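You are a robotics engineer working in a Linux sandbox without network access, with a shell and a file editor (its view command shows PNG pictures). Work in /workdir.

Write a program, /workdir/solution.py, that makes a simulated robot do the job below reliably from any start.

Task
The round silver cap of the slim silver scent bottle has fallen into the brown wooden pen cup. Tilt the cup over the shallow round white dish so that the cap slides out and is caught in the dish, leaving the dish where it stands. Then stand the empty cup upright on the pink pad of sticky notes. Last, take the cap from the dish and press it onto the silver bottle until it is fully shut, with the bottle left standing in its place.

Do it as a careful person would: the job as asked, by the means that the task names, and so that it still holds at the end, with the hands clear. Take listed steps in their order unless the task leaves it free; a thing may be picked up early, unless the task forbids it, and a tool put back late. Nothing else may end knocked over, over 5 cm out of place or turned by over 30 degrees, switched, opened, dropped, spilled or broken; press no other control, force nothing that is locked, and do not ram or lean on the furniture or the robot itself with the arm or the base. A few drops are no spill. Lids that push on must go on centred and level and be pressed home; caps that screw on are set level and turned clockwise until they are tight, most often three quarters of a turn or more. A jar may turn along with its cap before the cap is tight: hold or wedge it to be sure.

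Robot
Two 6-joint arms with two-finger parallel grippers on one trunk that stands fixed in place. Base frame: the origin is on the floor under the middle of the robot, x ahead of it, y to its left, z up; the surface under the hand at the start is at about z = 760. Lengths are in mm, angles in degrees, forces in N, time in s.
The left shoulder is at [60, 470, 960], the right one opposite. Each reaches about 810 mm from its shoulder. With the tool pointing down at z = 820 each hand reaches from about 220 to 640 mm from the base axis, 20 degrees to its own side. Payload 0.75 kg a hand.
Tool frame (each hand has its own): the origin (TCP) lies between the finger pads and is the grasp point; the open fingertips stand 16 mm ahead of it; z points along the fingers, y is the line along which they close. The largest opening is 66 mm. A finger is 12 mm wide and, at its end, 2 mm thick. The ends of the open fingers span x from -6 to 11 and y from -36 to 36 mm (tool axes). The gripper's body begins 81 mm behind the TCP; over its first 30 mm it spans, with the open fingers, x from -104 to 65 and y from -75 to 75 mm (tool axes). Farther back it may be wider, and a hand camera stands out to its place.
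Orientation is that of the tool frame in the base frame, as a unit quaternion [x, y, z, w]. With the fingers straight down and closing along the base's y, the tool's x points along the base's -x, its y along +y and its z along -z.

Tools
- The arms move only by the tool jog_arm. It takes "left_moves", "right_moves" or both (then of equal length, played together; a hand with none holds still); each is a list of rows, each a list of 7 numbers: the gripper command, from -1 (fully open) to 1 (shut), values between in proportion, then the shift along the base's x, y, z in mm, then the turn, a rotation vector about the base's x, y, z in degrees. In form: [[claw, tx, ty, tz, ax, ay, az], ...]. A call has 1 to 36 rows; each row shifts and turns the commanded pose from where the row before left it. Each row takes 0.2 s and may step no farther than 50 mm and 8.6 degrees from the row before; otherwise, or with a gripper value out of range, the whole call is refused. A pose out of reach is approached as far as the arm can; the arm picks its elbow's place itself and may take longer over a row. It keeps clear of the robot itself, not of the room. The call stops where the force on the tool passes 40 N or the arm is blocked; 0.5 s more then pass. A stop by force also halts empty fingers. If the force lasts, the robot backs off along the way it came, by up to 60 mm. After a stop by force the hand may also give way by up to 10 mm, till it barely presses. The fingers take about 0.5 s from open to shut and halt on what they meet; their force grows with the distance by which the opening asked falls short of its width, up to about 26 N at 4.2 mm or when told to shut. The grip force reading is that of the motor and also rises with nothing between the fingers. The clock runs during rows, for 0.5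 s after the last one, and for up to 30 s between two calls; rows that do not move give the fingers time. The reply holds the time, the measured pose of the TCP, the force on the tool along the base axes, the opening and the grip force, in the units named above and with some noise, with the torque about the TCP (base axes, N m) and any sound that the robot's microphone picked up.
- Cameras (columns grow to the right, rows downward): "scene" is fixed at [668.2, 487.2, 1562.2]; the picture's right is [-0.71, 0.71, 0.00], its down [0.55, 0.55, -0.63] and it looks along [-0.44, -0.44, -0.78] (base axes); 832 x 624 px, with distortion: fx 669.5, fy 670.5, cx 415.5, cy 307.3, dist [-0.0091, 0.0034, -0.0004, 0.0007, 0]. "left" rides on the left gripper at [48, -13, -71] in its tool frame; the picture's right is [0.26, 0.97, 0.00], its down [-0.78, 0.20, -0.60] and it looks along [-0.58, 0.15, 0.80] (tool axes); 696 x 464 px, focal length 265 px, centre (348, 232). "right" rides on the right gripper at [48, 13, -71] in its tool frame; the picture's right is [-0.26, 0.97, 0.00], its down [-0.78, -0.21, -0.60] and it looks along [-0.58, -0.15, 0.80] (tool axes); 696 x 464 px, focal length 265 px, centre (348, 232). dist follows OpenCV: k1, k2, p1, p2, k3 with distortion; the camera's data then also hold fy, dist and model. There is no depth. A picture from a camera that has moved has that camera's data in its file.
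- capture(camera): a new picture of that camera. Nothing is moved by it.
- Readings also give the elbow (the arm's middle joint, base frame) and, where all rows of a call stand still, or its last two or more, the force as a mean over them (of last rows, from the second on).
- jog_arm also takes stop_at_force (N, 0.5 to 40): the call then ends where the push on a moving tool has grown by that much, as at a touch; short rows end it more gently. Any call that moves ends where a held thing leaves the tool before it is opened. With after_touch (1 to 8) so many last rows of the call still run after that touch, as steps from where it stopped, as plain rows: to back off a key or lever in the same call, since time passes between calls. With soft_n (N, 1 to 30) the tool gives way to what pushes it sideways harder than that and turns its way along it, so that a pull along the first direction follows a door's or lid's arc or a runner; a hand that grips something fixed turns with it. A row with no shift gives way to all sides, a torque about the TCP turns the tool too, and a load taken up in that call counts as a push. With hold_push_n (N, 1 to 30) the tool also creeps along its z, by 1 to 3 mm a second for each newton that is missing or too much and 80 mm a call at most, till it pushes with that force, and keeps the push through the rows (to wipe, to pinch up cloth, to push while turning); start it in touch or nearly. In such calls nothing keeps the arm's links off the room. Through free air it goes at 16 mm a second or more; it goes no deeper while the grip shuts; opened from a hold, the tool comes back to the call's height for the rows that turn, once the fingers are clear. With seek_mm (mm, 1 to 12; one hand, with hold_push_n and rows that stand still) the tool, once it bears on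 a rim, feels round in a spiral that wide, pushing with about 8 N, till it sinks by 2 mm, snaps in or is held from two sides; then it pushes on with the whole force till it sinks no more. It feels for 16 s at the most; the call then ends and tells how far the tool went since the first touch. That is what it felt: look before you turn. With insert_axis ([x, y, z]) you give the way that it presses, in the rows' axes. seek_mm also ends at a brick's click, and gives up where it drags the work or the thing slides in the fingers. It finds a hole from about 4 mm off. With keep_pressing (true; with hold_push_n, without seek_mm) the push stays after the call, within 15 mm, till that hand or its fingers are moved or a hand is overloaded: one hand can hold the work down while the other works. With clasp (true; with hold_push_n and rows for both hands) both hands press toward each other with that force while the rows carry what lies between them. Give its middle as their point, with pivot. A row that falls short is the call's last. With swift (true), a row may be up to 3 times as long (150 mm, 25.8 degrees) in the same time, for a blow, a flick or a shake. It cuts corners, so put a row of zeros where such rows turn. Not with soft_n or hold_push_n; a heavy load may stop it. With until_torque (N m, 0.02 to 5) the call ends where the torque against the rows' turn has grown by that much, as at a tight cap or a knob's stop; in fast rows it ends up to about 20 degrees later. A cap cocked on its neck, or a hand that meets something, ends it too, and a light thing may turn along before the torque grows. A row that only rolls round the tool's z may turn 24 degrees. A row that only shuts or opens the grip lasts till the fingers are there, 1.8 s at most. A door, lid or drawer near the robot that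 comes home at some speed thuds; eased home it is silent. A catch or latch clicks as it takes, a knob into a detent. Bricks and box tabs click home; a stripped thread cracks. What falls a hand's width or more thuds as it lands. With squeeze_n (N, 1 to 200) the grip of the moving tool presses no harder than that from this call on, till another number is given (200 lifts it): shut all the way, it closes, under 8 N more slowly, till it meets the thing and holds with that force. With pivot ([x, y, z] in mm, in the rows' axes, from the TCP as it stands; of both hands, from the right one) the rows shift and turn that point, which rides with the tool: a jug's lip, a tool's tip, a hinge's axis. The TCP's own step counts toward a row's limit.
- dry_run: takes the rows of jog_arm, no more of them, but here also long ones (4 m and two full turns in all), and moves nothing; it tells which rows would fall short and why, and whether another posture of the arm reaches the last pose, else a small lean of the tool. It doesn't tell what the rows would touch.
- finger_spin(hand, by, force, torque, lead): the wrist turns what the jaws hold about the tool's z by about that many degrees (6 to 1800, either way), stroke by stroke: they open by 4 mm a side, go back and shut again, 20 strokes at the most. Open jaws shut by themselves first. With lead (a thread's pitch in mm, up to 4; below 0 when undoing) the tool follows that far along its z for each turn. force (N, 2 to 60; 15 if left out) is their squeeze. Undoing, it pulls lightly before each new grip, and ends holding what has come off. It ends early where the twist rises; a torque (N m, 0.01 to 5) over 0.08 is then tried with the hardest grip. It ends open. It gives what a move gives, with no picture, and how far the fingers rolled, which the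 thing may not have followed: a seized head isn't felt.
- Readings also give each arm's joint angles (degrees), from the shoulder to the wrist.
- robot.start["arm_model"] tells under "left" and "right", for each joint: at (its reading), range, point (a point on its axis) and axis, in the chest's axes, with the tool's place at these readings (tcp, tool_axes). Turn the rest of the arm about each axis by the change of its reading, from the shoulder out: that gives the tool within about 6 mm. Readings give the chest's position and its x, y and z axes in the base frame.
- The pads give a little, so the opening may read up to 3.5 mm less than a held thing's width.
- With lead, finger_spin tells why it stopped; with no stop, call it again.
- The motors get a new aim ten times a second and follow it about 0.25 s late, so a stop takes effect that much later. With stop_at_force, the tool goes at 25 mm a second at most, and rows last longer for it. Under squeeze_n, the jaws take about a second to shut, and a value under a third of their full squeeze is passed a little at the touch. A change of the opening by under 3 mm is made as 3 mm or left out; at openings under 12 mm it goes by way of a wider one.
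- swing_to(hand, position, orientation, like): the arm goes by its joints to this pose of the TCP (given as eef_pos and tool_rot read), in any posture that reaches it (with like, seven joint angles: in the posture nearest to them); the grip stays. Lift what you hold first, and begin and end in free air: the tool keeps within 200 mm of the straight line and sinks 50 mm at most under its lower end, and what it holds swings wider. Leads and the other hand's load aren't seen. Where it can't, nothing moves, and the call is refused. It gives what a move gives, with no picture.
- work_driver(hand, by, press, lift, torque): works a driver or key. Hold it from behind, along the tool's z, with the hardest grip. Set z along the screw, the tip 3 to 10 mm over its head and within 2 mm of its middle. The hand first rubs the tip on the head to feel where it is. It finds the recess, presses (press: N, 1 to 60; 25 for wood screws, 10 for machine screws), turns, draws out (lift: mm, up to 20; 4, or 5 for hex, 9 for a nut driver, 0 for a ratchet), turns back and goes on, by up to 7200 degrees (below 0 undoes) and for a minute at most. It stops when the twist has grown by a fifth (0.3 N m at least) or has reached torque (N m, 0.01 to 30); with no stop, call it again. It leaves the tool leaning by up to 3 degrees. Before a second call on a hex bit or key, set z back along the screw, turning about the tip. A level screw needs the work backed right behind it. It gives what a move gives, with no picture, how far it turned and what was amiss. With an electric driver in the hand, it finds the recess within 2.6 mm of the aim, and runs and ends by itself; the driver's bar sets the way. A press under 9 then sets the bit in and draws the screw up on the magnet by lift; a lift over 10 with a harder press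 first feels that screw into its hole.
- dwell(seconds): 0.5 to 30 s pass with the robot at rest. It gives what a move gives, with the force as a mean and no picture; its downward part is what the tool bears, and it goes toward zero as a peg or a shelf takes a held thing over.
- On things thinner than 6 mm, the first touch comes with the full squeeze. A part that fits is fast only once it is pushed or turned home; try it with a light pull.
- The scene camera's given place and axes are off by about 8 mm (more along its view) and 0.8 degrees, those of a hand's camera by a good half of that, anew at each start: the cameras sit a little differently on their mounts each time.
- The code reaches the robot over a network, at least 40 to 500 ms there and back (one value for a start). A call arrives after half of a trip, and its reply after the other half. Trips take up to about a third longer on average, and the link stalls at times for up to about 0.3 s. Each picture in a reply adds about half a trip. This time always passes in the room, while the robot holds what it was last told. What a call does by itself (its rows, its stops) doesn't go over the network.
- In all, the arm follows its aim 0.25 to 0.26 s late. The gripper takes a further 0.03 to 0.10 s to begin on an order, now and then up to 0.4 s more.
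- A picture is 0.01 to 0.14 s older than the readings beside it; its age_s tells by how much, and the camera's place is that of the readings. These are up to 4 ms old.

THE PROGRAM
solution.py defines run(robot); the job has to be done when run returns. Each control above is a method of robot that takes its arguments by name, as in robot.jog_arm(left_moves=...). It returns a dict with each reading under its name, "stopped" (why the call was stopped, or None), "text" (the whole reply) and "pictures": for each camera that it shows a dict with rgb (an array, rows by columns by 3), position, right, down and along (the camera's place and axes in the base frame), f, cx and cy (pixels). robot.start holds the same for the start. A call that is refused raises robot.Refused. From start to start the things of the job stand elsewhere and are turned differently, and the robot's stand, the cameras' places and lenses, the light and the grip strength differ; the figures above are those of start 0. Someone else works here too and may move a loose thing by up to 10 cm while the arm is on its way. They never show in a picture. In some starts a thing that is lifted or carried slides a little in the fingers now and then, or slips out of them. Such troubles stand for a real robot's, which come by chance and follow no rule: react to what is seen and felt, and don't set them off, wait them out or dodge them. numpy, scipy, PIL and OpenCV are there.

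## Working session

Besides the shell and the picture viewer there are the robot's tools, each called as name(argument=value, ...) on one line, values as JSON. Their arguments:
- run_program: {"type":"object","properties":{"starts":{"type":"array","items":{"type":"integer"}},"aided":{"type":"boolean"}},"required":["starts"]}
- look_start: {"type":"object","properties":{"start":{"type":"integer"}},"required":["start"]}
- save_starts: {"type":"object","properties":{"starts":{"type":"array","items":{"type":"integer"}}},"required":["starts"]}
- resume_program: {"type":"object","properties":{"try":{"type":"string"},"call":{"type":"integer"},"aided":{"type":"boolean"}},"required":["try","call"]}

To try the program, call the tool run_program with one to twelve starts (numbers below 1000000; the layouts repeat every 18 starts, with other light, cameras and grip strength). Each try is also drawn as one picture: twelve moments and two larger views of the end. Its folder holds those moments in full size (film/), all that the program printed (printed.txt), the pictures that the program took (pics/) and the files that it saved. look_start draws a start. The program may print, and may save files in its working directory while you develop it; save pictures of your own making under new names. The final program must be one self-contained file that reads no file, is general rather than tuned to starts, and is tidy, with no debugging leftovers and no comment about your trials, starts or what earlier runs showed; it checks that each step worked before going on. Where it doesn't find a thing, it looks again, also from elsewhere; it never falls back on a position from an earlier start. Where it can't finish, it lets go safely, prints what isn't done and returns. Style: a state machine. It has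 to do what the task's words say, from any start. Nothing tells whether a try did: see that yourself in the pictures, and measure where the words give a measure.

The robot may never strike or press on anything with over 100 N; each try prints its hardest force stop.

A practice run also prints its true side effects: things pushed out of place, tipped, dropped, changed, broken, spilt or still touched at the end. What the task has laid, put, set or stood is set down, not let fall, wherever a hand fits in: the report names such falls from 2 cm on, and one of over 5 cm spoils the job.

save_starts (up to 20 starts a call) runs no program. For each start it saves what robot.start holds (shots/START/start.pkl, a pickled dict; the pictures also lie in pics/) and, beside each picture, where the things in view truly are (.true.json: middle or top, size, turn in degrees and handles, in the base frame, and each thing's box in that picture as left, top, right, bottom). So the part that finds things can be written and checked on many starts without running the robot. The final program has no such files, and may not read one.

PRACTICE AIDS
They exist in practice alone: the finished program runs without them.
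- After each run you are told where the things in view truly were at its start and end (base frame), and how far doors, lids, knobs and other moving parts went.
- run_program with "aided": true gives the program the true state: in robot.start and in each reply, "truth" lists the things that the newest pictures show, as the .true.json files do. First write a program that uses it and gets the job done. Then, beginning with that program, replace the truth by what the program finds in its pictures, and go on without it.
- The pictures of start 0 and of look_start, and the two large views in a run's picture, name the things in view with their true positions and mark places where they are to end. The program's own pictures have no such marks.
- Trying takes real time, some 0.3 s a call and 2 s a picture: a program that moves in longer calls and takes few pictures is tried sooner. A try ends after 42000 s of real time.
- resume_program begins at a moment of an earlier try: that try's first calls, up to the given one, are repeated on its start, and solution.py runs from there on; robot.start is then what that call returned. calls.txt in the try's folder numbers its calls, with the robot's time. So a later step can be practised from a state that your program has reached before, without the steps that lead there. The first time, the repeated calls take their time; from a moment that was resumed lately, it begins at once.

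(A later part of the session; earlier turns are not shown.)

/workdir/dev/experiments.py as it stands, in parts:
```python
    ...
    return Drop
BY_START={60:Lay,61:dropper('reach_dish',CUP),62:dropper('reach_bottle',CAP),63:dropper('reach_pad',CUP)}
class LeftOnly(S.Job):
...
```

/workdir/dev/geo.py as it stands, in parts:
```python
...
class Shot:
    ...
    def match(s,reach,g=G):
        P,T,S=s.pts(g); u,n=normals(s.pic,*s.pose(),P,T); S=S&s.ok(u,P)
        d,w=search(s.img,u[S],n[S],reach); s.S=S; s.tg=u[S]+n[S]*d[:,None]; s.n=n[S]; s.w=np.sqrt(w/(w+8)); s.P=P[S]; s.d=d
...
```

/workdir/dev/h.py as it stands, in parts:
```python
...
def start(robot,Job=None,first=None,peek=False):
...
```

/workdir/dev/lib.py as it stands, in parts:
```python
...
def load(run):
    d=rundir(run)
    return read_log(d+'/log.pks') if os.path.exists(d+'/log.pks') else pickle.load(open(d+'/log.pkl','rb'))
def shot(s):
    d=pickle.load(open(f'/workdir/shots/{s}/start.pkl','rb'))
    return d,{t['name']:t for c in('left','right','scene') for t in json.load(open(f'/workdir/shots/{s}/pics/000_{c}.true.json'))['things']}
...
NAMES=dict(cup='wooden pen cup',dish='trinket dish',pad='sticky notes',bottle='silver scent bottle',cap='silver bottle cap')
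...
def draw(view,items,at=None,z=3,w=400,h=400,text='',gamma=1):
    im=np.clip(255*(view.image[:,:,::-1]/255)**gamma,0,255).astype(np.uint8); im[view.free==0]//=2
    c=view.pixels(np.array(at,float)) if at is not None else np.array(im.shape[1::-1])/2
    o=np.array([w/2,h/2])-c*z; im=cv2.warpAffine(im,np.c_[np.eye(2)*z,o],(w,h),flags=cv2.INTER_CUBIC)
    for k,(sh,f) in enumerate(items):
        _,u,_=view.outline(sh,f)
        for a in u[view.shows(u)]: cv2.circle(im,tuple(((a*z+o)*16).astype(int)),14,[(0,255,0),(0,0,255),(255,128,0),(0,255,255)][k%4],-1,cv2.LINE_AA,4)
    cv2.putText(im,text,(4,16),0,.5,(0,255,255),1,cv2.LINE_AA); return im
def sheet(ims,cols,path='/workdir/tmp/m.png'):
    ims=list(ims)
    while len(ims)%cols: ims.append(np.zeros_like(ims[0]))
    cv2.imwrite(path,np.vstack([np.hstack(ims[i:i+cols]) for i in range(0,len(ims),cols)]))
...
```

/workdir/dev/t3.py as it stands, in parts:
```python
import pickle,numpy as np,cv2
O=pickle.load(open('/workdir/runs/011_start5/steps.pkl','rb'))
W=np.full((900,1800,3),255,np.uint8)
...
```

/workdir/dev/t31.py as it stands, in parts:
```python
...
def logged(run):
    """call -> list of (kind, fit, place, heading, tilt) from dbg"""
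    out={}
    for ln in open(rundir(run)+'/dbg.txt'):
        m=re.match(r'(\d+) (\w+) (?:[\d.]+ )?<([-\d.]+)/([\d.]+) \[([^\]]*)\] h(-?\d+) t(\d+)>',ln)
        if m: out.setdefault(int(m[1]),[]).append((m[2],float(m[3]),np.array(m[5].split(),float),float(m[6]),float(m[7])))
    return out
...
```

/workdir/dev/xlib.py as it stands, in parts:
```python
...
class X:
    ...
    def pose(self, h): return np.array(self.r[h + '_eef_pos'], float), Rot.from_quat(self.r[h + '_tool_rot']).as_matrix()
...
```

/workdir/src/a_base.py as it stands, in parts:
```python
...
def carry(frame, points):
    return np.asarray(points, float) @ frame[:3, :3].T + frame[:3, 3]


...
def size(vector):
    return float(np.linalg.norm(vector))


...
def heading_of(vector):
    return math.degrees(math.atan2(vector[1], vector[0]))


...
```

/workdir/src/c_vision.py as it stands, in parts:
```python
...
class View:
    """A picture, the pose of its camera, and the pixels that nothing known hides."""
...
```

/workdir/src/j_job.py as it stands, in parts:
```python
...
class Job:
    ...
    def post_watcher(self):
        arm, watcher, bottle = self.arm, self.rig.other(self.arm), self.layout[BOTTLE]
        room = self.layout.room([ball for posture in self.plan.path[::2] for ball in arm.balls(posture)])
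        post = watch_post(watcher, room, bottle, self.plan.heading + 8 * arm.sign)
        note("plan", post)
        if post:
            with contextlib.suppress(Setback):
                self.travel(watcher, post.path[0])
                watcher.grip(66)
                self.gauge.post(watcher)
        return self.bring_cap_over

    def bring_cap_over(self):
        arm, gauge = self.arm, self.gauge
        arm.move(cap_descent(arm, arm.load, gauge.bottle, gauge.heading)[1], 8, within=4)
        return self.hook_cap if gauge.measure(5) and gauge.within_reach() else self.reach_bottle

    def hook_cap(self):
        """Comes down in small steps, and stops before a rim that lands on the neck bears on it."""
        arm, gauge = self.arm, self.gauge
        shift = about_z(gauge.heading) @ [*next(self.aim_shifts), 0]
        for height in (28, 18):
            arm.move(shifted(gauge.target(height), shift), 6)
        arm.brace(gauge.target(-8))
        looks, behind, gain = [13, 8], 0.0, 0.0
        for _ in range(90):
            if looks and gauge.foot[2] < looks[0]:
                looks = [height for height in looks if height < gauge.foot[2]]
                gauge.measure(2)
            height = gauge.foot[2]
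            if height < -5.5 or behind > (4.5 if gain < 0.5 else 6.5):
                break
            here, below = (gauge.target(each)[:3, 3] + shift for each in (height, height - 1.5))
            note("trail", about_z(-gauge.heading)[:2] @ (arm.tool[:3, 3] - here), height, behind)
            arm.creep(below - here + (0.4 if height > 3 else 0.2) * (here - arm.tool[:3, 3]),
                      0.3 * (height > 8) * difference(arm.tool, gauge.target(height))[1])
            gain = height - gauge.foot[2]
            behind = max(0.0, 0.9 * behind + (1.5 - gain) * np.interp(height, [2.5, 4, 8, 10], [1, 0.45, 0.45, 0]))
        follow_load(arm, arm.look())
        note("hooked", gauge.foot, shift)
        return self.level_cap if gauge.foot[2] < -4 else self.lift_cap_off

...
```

```bash
cd /workdir/dev; cat > t92.py <<'E'
from t31 import *
# gauge errors against truth, by stage
rows=[]
for d in sorted(glob.glob('/workdir/runs/0'+(sys.argv[1] if len(sys.argv)>1 else '[45]*')+'_*')):
    run=os.path.basename(d).replace('_start','_')
    if not os.path.exists(d+'/dbg.txt') or int(run[:3])<43: continue
    state=None; last=None; L=open(d+'/dbg.txt').read().split('\n')
    for i,ln in enumerate(L):
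        if ln.startswith('--'): state=ln.split()[1]
        m=re.match(r'(\d+) (\w+) <([-\d.]+)/([\d.]+) \[([^\]]*)\] h(-?\d+) t(\d+)>(.*)\| (.*)',ln)
        if not m: continue
        f=pose(np.array(m[5].split(),float),aim(float(m[6]),float(m[7])-90))
        if m[2]=='load': cap=f; capfit=float(m[3])
        if m[2]=='bottle':
            t=re.match(r'\[([^\]]*)\] t(\d+) b(\d+)',m[9])
            if not t: continue
            true=np.array(t[1].split(),float)-aim(heading_of(cap[:3,2]),float(t[2])-90)[:,2]*19.6+UP*(19.6-NECK)
            neck=carry(f,UP*NECK); est=cap[:3,3]-neck; ok='[' in m[8]
            c=re.match(r'\d+ cross <([-\d.]+)/.*?> <([-\d.]+)/.*?> (\S+) \[([^\]]*)\]',L[i+1])
            e2=size(np.array(c[4].split(),float)-true) if c else np.nan
            rows.append((run,int(m[1]),state,float(m[3]),float(m[4]),ok,size(neck-last) if last is not None and state!='reach_bottle' else 0,size(est-true),float(c[1]) if c else np.nan,float(c[2]) if c else np.nan,e2,capfit))
            if ok: last=neck
for st in ('bring_cap_over','hook_cap','lift_cap_off','level_cap'):
    R=[r for r in rows if r[2]==st]; a=np.array([r[3:] for r in R],float)
    print(st,len(R),'fit',np.percentile(a[:,0],[0,5,25,50]),'share',np.percentile(a[:,1],[0,10,50]),'unseen',int((1-a[:,2]).sum()),'jump',np.percentile(a[:,3],[50,90,100]),'err',np.percentile(a[:,4],[50,90,100]),'nocross',int(np.isnan(a[:,5]).sum()),'capfit',np.nanpercentile(a[:,5],[10,50]),'err2',np.nanpercentile(a[:,7],[50,90,100]))
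for r in rows:
    if r[2]!='reach_bottle' and (not r[5] or r[6]>7 or r[7]>6 or np.isnan(r[8])): print(*[round(x,2) if isinstance(x,float) else x for x in r])
E
python3 t92.py; grep -l "glitter 0.0" ../runs/0[45]*/dbg.txt; ls -la ../runs/0[45]*/log.pks | wc -l
```

```text
bring_cap_over 41 fit [0.64 0.68 0.77 0.81] share [0.2  0.26 0.46] unseen 0 jump [3.27 6.66 9.99] err [3.1  5.73 7.36] nocross 4 capfit [0.41 0.52] err2 [2.96 4.75 6.24]
hook_cap 118 fit [0.49 0.58 0.68 0.75] share [0.26 0.35 0.46] unseen 0 jump [1.3  3.1  6.25] err [3.02 4.89 7.21] nocross 9 capfit [0.4  0.54] err2 [2.77 4.19 6.44]
lift_cap_off 18 fit [0.51 0.54 0.66 0.73] share [0.24 0.26 0.39] unseen 0 jump [1.49 2.34 2.8 ] err [3.08 4.32 5.65] nocross 2 capfit [0.48 0.56] err2 [2.85 3.96 5.42]
level_cap 25 fit [0.43 0.45 0.52 0.58] share [0.39 0.44 0.49] unseen 0 jump [ 2.76  6.58 10.02] err [ 3.58  6.96 11.68] nocross 0 capfit [0.39 0.57] err2 [2.99 4.97 8.58]
043_13 90 bring_cap_over 0.68 0.52 True 2.86 3.1 nan nan nan 0.62
043_13 100 hook_cap 0.91 0.36 True 0.99 3.27 nan nan nan 0.64
043_13 106 hook_cap 0.75 0.47 True 0.41 3.25 nan nan nan 0.67
043_16 100 bring_cap_over 0.81 0.4 True 5.99 2.28 nan nan nan 0.73
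043_16 110 hook_cap 0.64 0.44 True 1.07 3.1 nan nan nan 0.67
043_16 114 hook_cap 0.71 0.5 True 1.48 1.96 nan nan nan 0.7
043_16 128 lift_cap_off 0.62 0.41 True 2.2 2.96 nan nan nan 0.63
043_16 136 hook_cap 0.58 0.43 True 0.73 2.45 nan nan nan 0.63
043_16 141 hook_cap 0.67 0.43 True 0.97 2.79 nan nan nan 0.71
043_35 165 bring_cap_over 0.75 0.33 True 7.64 5.89 0.58 0.68 4.59 0.76
044_21 118 hook_cap 0.67 0.44 True 1.71 4.97 nan nan nan 0.79
044_35 154 bring_cap_over 0.85 0.79 True 0.72 2.06 nan nan nan 0.85
044_53 211 hook_cap 0.9 0.47 True 4.73 7.02 0.51 0.59 6.44 0.6
045_41 91 bring_cap_over 0.73 0.7 True 4.15 7.36 0.36 0.57 6.24 0.74
045_41 127 level_cap 0.58 0.54 True 5.89 7.3 0.44 0.53 5.51 0.72
046_201 123 level_cap 0.51 0.53 True 8.09 9.11 0.58 0.53 5.52 0.79
046_202 131 bring_cap_over 0.77 0.49 True 2.37 2.64 nan nan nan 0.75
046_206 154 level_cap 0.52 0.46 True 3.41 6.46 0.7 0.55 3.88 0.66
046_208 119 bring_cap_over 0.71 0.24 True 9.99 4.65 0.38 0.45 5.23 0.7
047_211 101 hook_cap 0.85 0.47 True 0.18 7.21 0.39 0.54 5.05 0.7
047_212 136 level_cap 0.43 0.49 True 10.02 11.68 0.33 0.6 8.58 0.7
047_217 175 level_cap 0.74 0.45 True 7.04 2.49 0.37 0.56 3.24 0.65
048_203 136 bring_cap_over 0.79 0.51 True 9.34 6.14 0.51 0.61 4.88 0.63
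050_304 140 hook_cap 0.77 0.76 True 3.3 5.0 nan nan nan 0.83
050_304 147 hook_cap 0.83 0.73 True 0.83 4.85 nan nan nan 0.84
050_304 160 lift_cap_off 0.66 0.62 True 2.8 3.34 nan nan nan 0.59
051_304 152 bring_cap_over 0.89 0.2 True 7.71 5.73 0.55 0.55 4.56 0.77
../runs/047_start216/dbg.txt
../runs/051_start304/dbg.txt
46
```

```bash
cd /workdir/dev; cat > t93.py <<'E'
from t31 import *
ims=[]
for a in sys.argv[1:]:
    run,calls=a.split(':'); calls=eval('['+calls+']')
    for l in load(run):
        if l['cam']=='scene' and (not calls or l['call'] in calls):
            v=View(l['pic']); ims.append(draw(v,[],None,.6,500,375,f"{run} {l['call']} {l['tag']}"))
sheet(ims[:12],3)
E
python3 t93.py 51_304:; sed -n '/-- pour/,/-- stand_cup/p' ../runs/051_start304/dbg.txt | cut -c1-220; ls ../shots | wc -l; python3 - <<'E'
import sys; sys.path.insert(0,'/workdir/dev')
from lib import *
for s in sorted(map(int,os.listdir('/workdir/shots')))[:24]:
    try: d,t=shot(s)
    except Exception as e: d=pickle.load(open(f'/workdir/shots/{s}/start.pkl','rb')); t={}
    p=d['pictures']['scene']; print(s,np.array(p['position']).round(),np.array(p['along']),round(p['f']),[t[NAMES[k]]['centre'][:2] for k in('cup','dish','pad','bottle') if NAMES[k] in t])
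E
```

```text
-- pour 32 54.6
33 tilt 70 | cup [432.0, 73.0, 876.0] t73 cap [341.0, 176.0, 787.0] t0 dish [355.0, 47.0, 772.0] t0
35 tilt 90 | cup [433.0, 61.0, 850.0] t94 cap [341.0, 176.0, 787.0] t0 dish [355.0, 47.0, 772.0] t0
36 tilt 100 | cup [431.0, 52.0, 848.0] t104 cap [341.0, 176.0, 787.0] t0 dish [355.0, 47.0, 772.0] t0
37 tilt 110 | cup [428.0, 38.0, 846.0] t113 cap [341.0, 176.0, 787.0] t0 dish [355.0, 47.0, 772.0] t0
38 tilt 120 | cup [422.0, 16.0, 858.0] t123 cap [341.0, 176.0, 787.0] t0 dish [355.0, 47.0, 772.0] t0
39 tilt 130 | cup [413.0, 15.0, 878.0] t133 cap [341.0, 176.0, 787.0] t0 dish [355.0, 47.0, 772.0] t0
40 tilt 138 | cup [402.0, 14.0, 893.0] t141 cap [341.0, 176.0, 787.0] t0 dish [355.0, 47.0, 772.0] t0
41 tilt 146 | cup [395.0, 16.0, 906.0] t149 cap [341.0, 176.0, 787.0] t0 dish [355.0, 47.0, 772.0] t0
42 tilt 153 | cup [386.0, 19.0, 918.0] t156 cap [341.0, 176.0, 787.0] t0 dish [355.0, 47.0, 772.0] t0
44 load <1.29/0.48 [462.3 116.6 887.5] h-137 t50> [-2.1  0.4 -2.2] [0.3 0.8 0.2] 55.90 | cup [427.0, 73.0, 923.0] t54
-- check_dish 44 101.9
52 moved [] | cup [298.0, 473.0, 1094.0] t37 dish [355.0, 47.0, 772.0] t0 pad [302.0, 380.0, 765.0] t0 bottle [420.0, -135.0, 819.0] t0 cap [362.0, 51.0, 780.0] t90
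52 glitter 0.00 | cap [362.0, 51.0, 780.0] t90 dish [355.0, 47.0, 772.0] t0
-- reach_dish 52 124.9
52 plan left [  65.   41.  110. -139.   77.   -8.] spare 4 pitch -9  | 
54 load <0.92/0.64 [456.3 107.5 859.9] h-150 t49> [-16.9  -0.4  -5.5] [94.8 -5.1 74.1] 52.20 | cup [413.0, 71.0, 894.0] t53
-- reach_dish 54 133.7
54 plan left [ 45.  43. 108. 142.  84.   6.] spare 4 pitch -17  | 
57 load <1.23/0.33 [274.7 -38.  859.9] h35 t49> [-0.2  1.2 -0.2] [-0.4  3.6  0.2] 52.20 | cup [291.0, -25.0, 889.0] t45
58 moved [] | cup [291.0, -25.0, 889.0] t45 dish [355.0, 47.0, 772.0] t0 pad [302.0, 380.0, 765.0] t0 bottle [420.0, -135.0, 819.0] t0 cap [362.0, 51.0, 780.0] t90
-- pour 58 146.8
59 tilt 70 | cup [294.0, -29.0, 867.0] t67 cap [362.0, 51.0, 780.0] t90 dish [355.0, 47.0, 772.0] t0
60 tilt 90 | cup [304.0, -35.0, 843.0] t88 cap [362.0, 51.0, 780.0] t90 dish [355.0, 47.0, 772.0] t0
61 tilt 100 | cup [315.0, -35.0, 838.0] t100 cap [362.0, 51.0, 780.0] t90 dish [355.0, 47.0, 772.0] t0
62 tilt 110 | cup [334.0, -34.0, 834.0] t111 cap [362.0, 51.0, 780.0] t90 dish [355.0, 47.0, 772.0] t0
63 tilt 120 | cup [347.0, -32.0, 847.0] t122 cap [362.0, 51.0, 780.0] t90 dish [355.0, 47.0, 772.0] t0
64 tilt 130 | cup [343.0, -22.0, 862.0] t132 cap [362.0, 51.0, 780.0] t90 dish [355.0, 47.0, 772.0] t0
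65 tilt 138 | cup [344.0, -17.0, 877.0] t140 cap [362.0, 51.0, 780.0] t90 dish [355.0, 47.0, 772.0] t0
66 tilt 146 | cup [342.0, -10.0, 890.0] t148 cap [362.0, 51.0, 780.0] t90 dish [355.0, 47.0, 772.0] t0
67 tilt 153 | cup [342.0, -3.0, 905.0] t155 cap [362.0, 51.0, 780.0] t90 dish [355.0, 47.0, 772.0] t0
70 load <1.26/0.35 [273.2 -35.7 887.2] h25 t50> [ 0.6 -0.7 -2.1] [0.3 4.6 0.6] 52.20 | cup [294.0, -28.0, 915.0] t46
-- check_dish 70 194.0
78 moved [] | cup [304.0, 472.0, 1104.0] t40 dish [355.0, 47.0, 772.0] t0 pad [302.0, 380.0, 765.0] t0 bottle [420.0, -135.0, 819.0] t0 cap [362.0, 51.0, 780.0] t90
78 glitter 0.00 | cap [362.0, 51.0, 780.0] t90 dish [355.0, 47.0, 772.0] t0
-- reach_dish 78 219.0
78 plan left [  64.   41.  110. -139.   76.   -7.] spare 4 pitch -9  | 
80 load <1.30/0.36 [458.1 127.  845.6] h-135 t50> [ 3.2 -0.9 -4.2] [ 0.4  3.6 -0.3] 52.10 | cup [420.0, 82.0, 879.0] t53
81 moved [] | cup [420.0, 82.0, 879.0] t53 dish [355.0, 47.0, 772.0] t0 pad [302.0, 380.0, 765.0] t0 bottle [420.0, -135.0, 819.0] t0 cap [362.0, 51.0, 780.0] t90
-- pour 81 227.8
82 tilt 70 | cup [427.0, 77.0, 873.0] t74 cap [362.0, 51.0, 780.0] t90 dish [355.0, 47.0, 772.0] t0
83 tilt 90 | cup [431.0, 66.0, 853.0] t95 cap [362.0, 51.0, 780.0] t90 dish [355.0, 47.0, 772.0] t0
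84 tilt 100 | cup [428.0, 55.0, 847.0] t105 cap [362.0, 51.0, 780.0] t90 dish [355.0, 47.0, 772.0] t0
85 tilt 110 | cup [428.0, 43.0, 846.0] t116 cap [362.0, 51.0, 780.0] t90 dish [355.0, 47.0, 772.0] t0
86 tilt 120 | cup [422.0, 25.0, 851.0] t126 cap [362.0, 51.0, 780.0] t90 dish [355.0, 47.0, 772.0] t0
87 tilt 130 | cup [411.0, 16.0, 860.0] t138 cap [362.0, 51.0, 780.0] t90 dish [355.0, 47.0, 772.0] t0
88 tilt 138 | cup [405.0, 16.0, 871.0] t150 cap [362.0, 51.0, 780.0] t90 dish [355.0, 47.0, 772.0] t0
89 tilt 146 | cup [396.0, 17.0, 884.0] t158 cap [362.0, 51.0, 780.0] t90 dish [355.0, 47.0, 772.0] t0
90 tilt 153 | cup [387.0, 18.0, 890.0] t165 cap [362.0, 51.0, 780.0] t90 dish [355.0, 47.0, 772.0] t0
92 load <1.13/0.58 [455.4 125.1 891.5] h-114 t53> [-1.1  1.1 -4.5] [ 1.9 14.2  0.8] 52.10 | cup [429.0, 71.0, 924.0] t57
-- check_dish 92 274.4
96 moved [] | cup [377.0, 413.0, 860.0] t16 dish [355.0, 47.0, 772.0] t0 pad [302.0, 380.0, 765.0] t0 bottle [420.0, -135.0, 819.0] t0 cap [361.0, 51.0, 780.0] t90
96 glitter 0.92 | cap [361.0, 51.0, 780.0] t90 dish [355.0, 47.0, 772.0] t0
-- reach_pad 96 287.3
96 plan left [ -19.   28.  144. -103.  -60.    9.] spare 4 pitch 31 heading=-79 lean=15 | 
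98 load <1.19/0.56 [385.6 436.3 808.9] h-80 t15> [ 0.7  0.  -0.3] [-0.9  0.1 -0.1] 52.10 | cup [376.0, 414.0, 853.0] t17
99 moved [] | cup [376.0, 414.0, 853.0] t17 dish [355.0, 47.0, 772.0] t0 pad [302.0, 380.0, 765.0] t0 bottle [420.0, -135.0, 819.0] t0 cap [361.0, 51.0, 780.0] t90
-- stand_cup 99 288.7
20
0 [ 668.  487. 1562.] [-0.44 -0.44 -0.78] 670 [[451.0, 201.0], [405.0, 81.0], [421.0, 358.0], [357.0, -24.0]]
1 [ 604.  648. 1664.] [-0.33 -0.43 -0.84] 675 [[376.0, 305.0], [344.0, 154.0], [368.0, 562.0], [363.0, -66.0]]
2 [ 814.  582. 1852.] [-0.37 -0.43 -0.82] 838 [[422.0, 152.0], [495.0, 41.0], [561.0, 240.0], [429.0, -139.0]]
3 [ 779.  278. 1579.] [-0.49 -0.28 -0.83] 838 [[423.0, 146.0], [466.0, -8.0], [443.0, 295.0], [471.0, -178.0]]
4 [ 431.  440. 1576.] [-0.16 -0.54 -0.83] 783 [[456.0, 66.0], [384.0, -84.0], [361.0, 178.0], [524.0, -176.0]]
5 [ 850.  443. 1812.] [-0.44 -0.42 -0.8 ] 838 [[479.0, 24.0], [406.0, -117.0], [458.0, 144.0], [514.0, -184.0]]
6 [ 726.  928. 1754.] [-0.33 -0.63 -0.7 ] 838 [[398.0, 193.0], [425.0, 26.0], [454.0, 423.0], [404.0, -135.0]]
7 [ 488.  883. 1440.] [-0.22 -0.73 -0.64] 639 [[330.0, 295.0], [375.0, 143.0], [361.0, 501.0], [456.0, -53.0]]
8 [ 772.  474. 1618.] [-0.47 -0.39 -0.79] 699 [[608.0, 241.0], [498.0, 70.0], [496.0, 363.0], [436.0, -60.0]]
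9 [ 798.  214. 1569.] [-0.59 -0.18 -0.79] 743 [[355.0, 146.0], [361.0, -25.0], [424.0, 334.0], [476.0, -137.0]]
10 [ 994. -350. 1599.] [-0.69  0.32 -0.65] 675 [[403.0, 294.0], [530.0, 246.0], [445.0, 408.0], [510.0, 53.0]]
11 [ 546.  437. 1491.] [-0.29 -0.63 -0.72] 809 [[415.0, 67.0], [431.0, -117.0], [544.0, 11.0], [429.0, -221.0]]
12 [ 909. -250. 1394.] [-0.7   0.38 -0.6 ] 762 [[433.0, 176.0], [447.0, 10.0], [460.0, 312.0], [464.0, -138.0]]
13 [ 811.  415. 1539.] [-0.58 -0.32 -0.75] 764 [[418.0, 260.0], [347.0, 86.0], [411.0, 409.0], [457.0, -38.0]]
14 [ 767.  388. 1551.] [-0.54 -0.38 -0.75] 745 [[487.0, 248.0], [471.0, 95.0], [380.0, 324.0], [424.0, -116.0]]
15 [ 713. -365. 1450.] [-0.52  0.51 -0.69] 737 [[443.0, 166.0], [468.0, 6.0], [396.0, 339.0], [404.0, -95.0]]
16 [ 871. -249. 1342.] [-0.74  0.42 -0.53] 724 [[341.0, 176.0], [355.0, 47.0], [302.0, 380.0], [420.0, -135.0]]
17 [ 343.  539. 1527.] [-0.05 -0.62 -0.78] 680 [[397.0, 133.0], [472.0, -9.0], [457.0, 238.0], [420.0, -122.0]]
18 [ 781. -210. 1465.] [-0.6   0.39 -0.7 ] 823 [[451.0, 201.0], [405.0, 81.0], [421.0, 358.0], [357.0, -24.0]]
19 [ 530.  623. 1777.] [-0.23 -0.45 -0.86] 547 [[376.0, 305.0], [344.0, 154.0], [368.0, 562.0], [363.0, -66.0]]
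```

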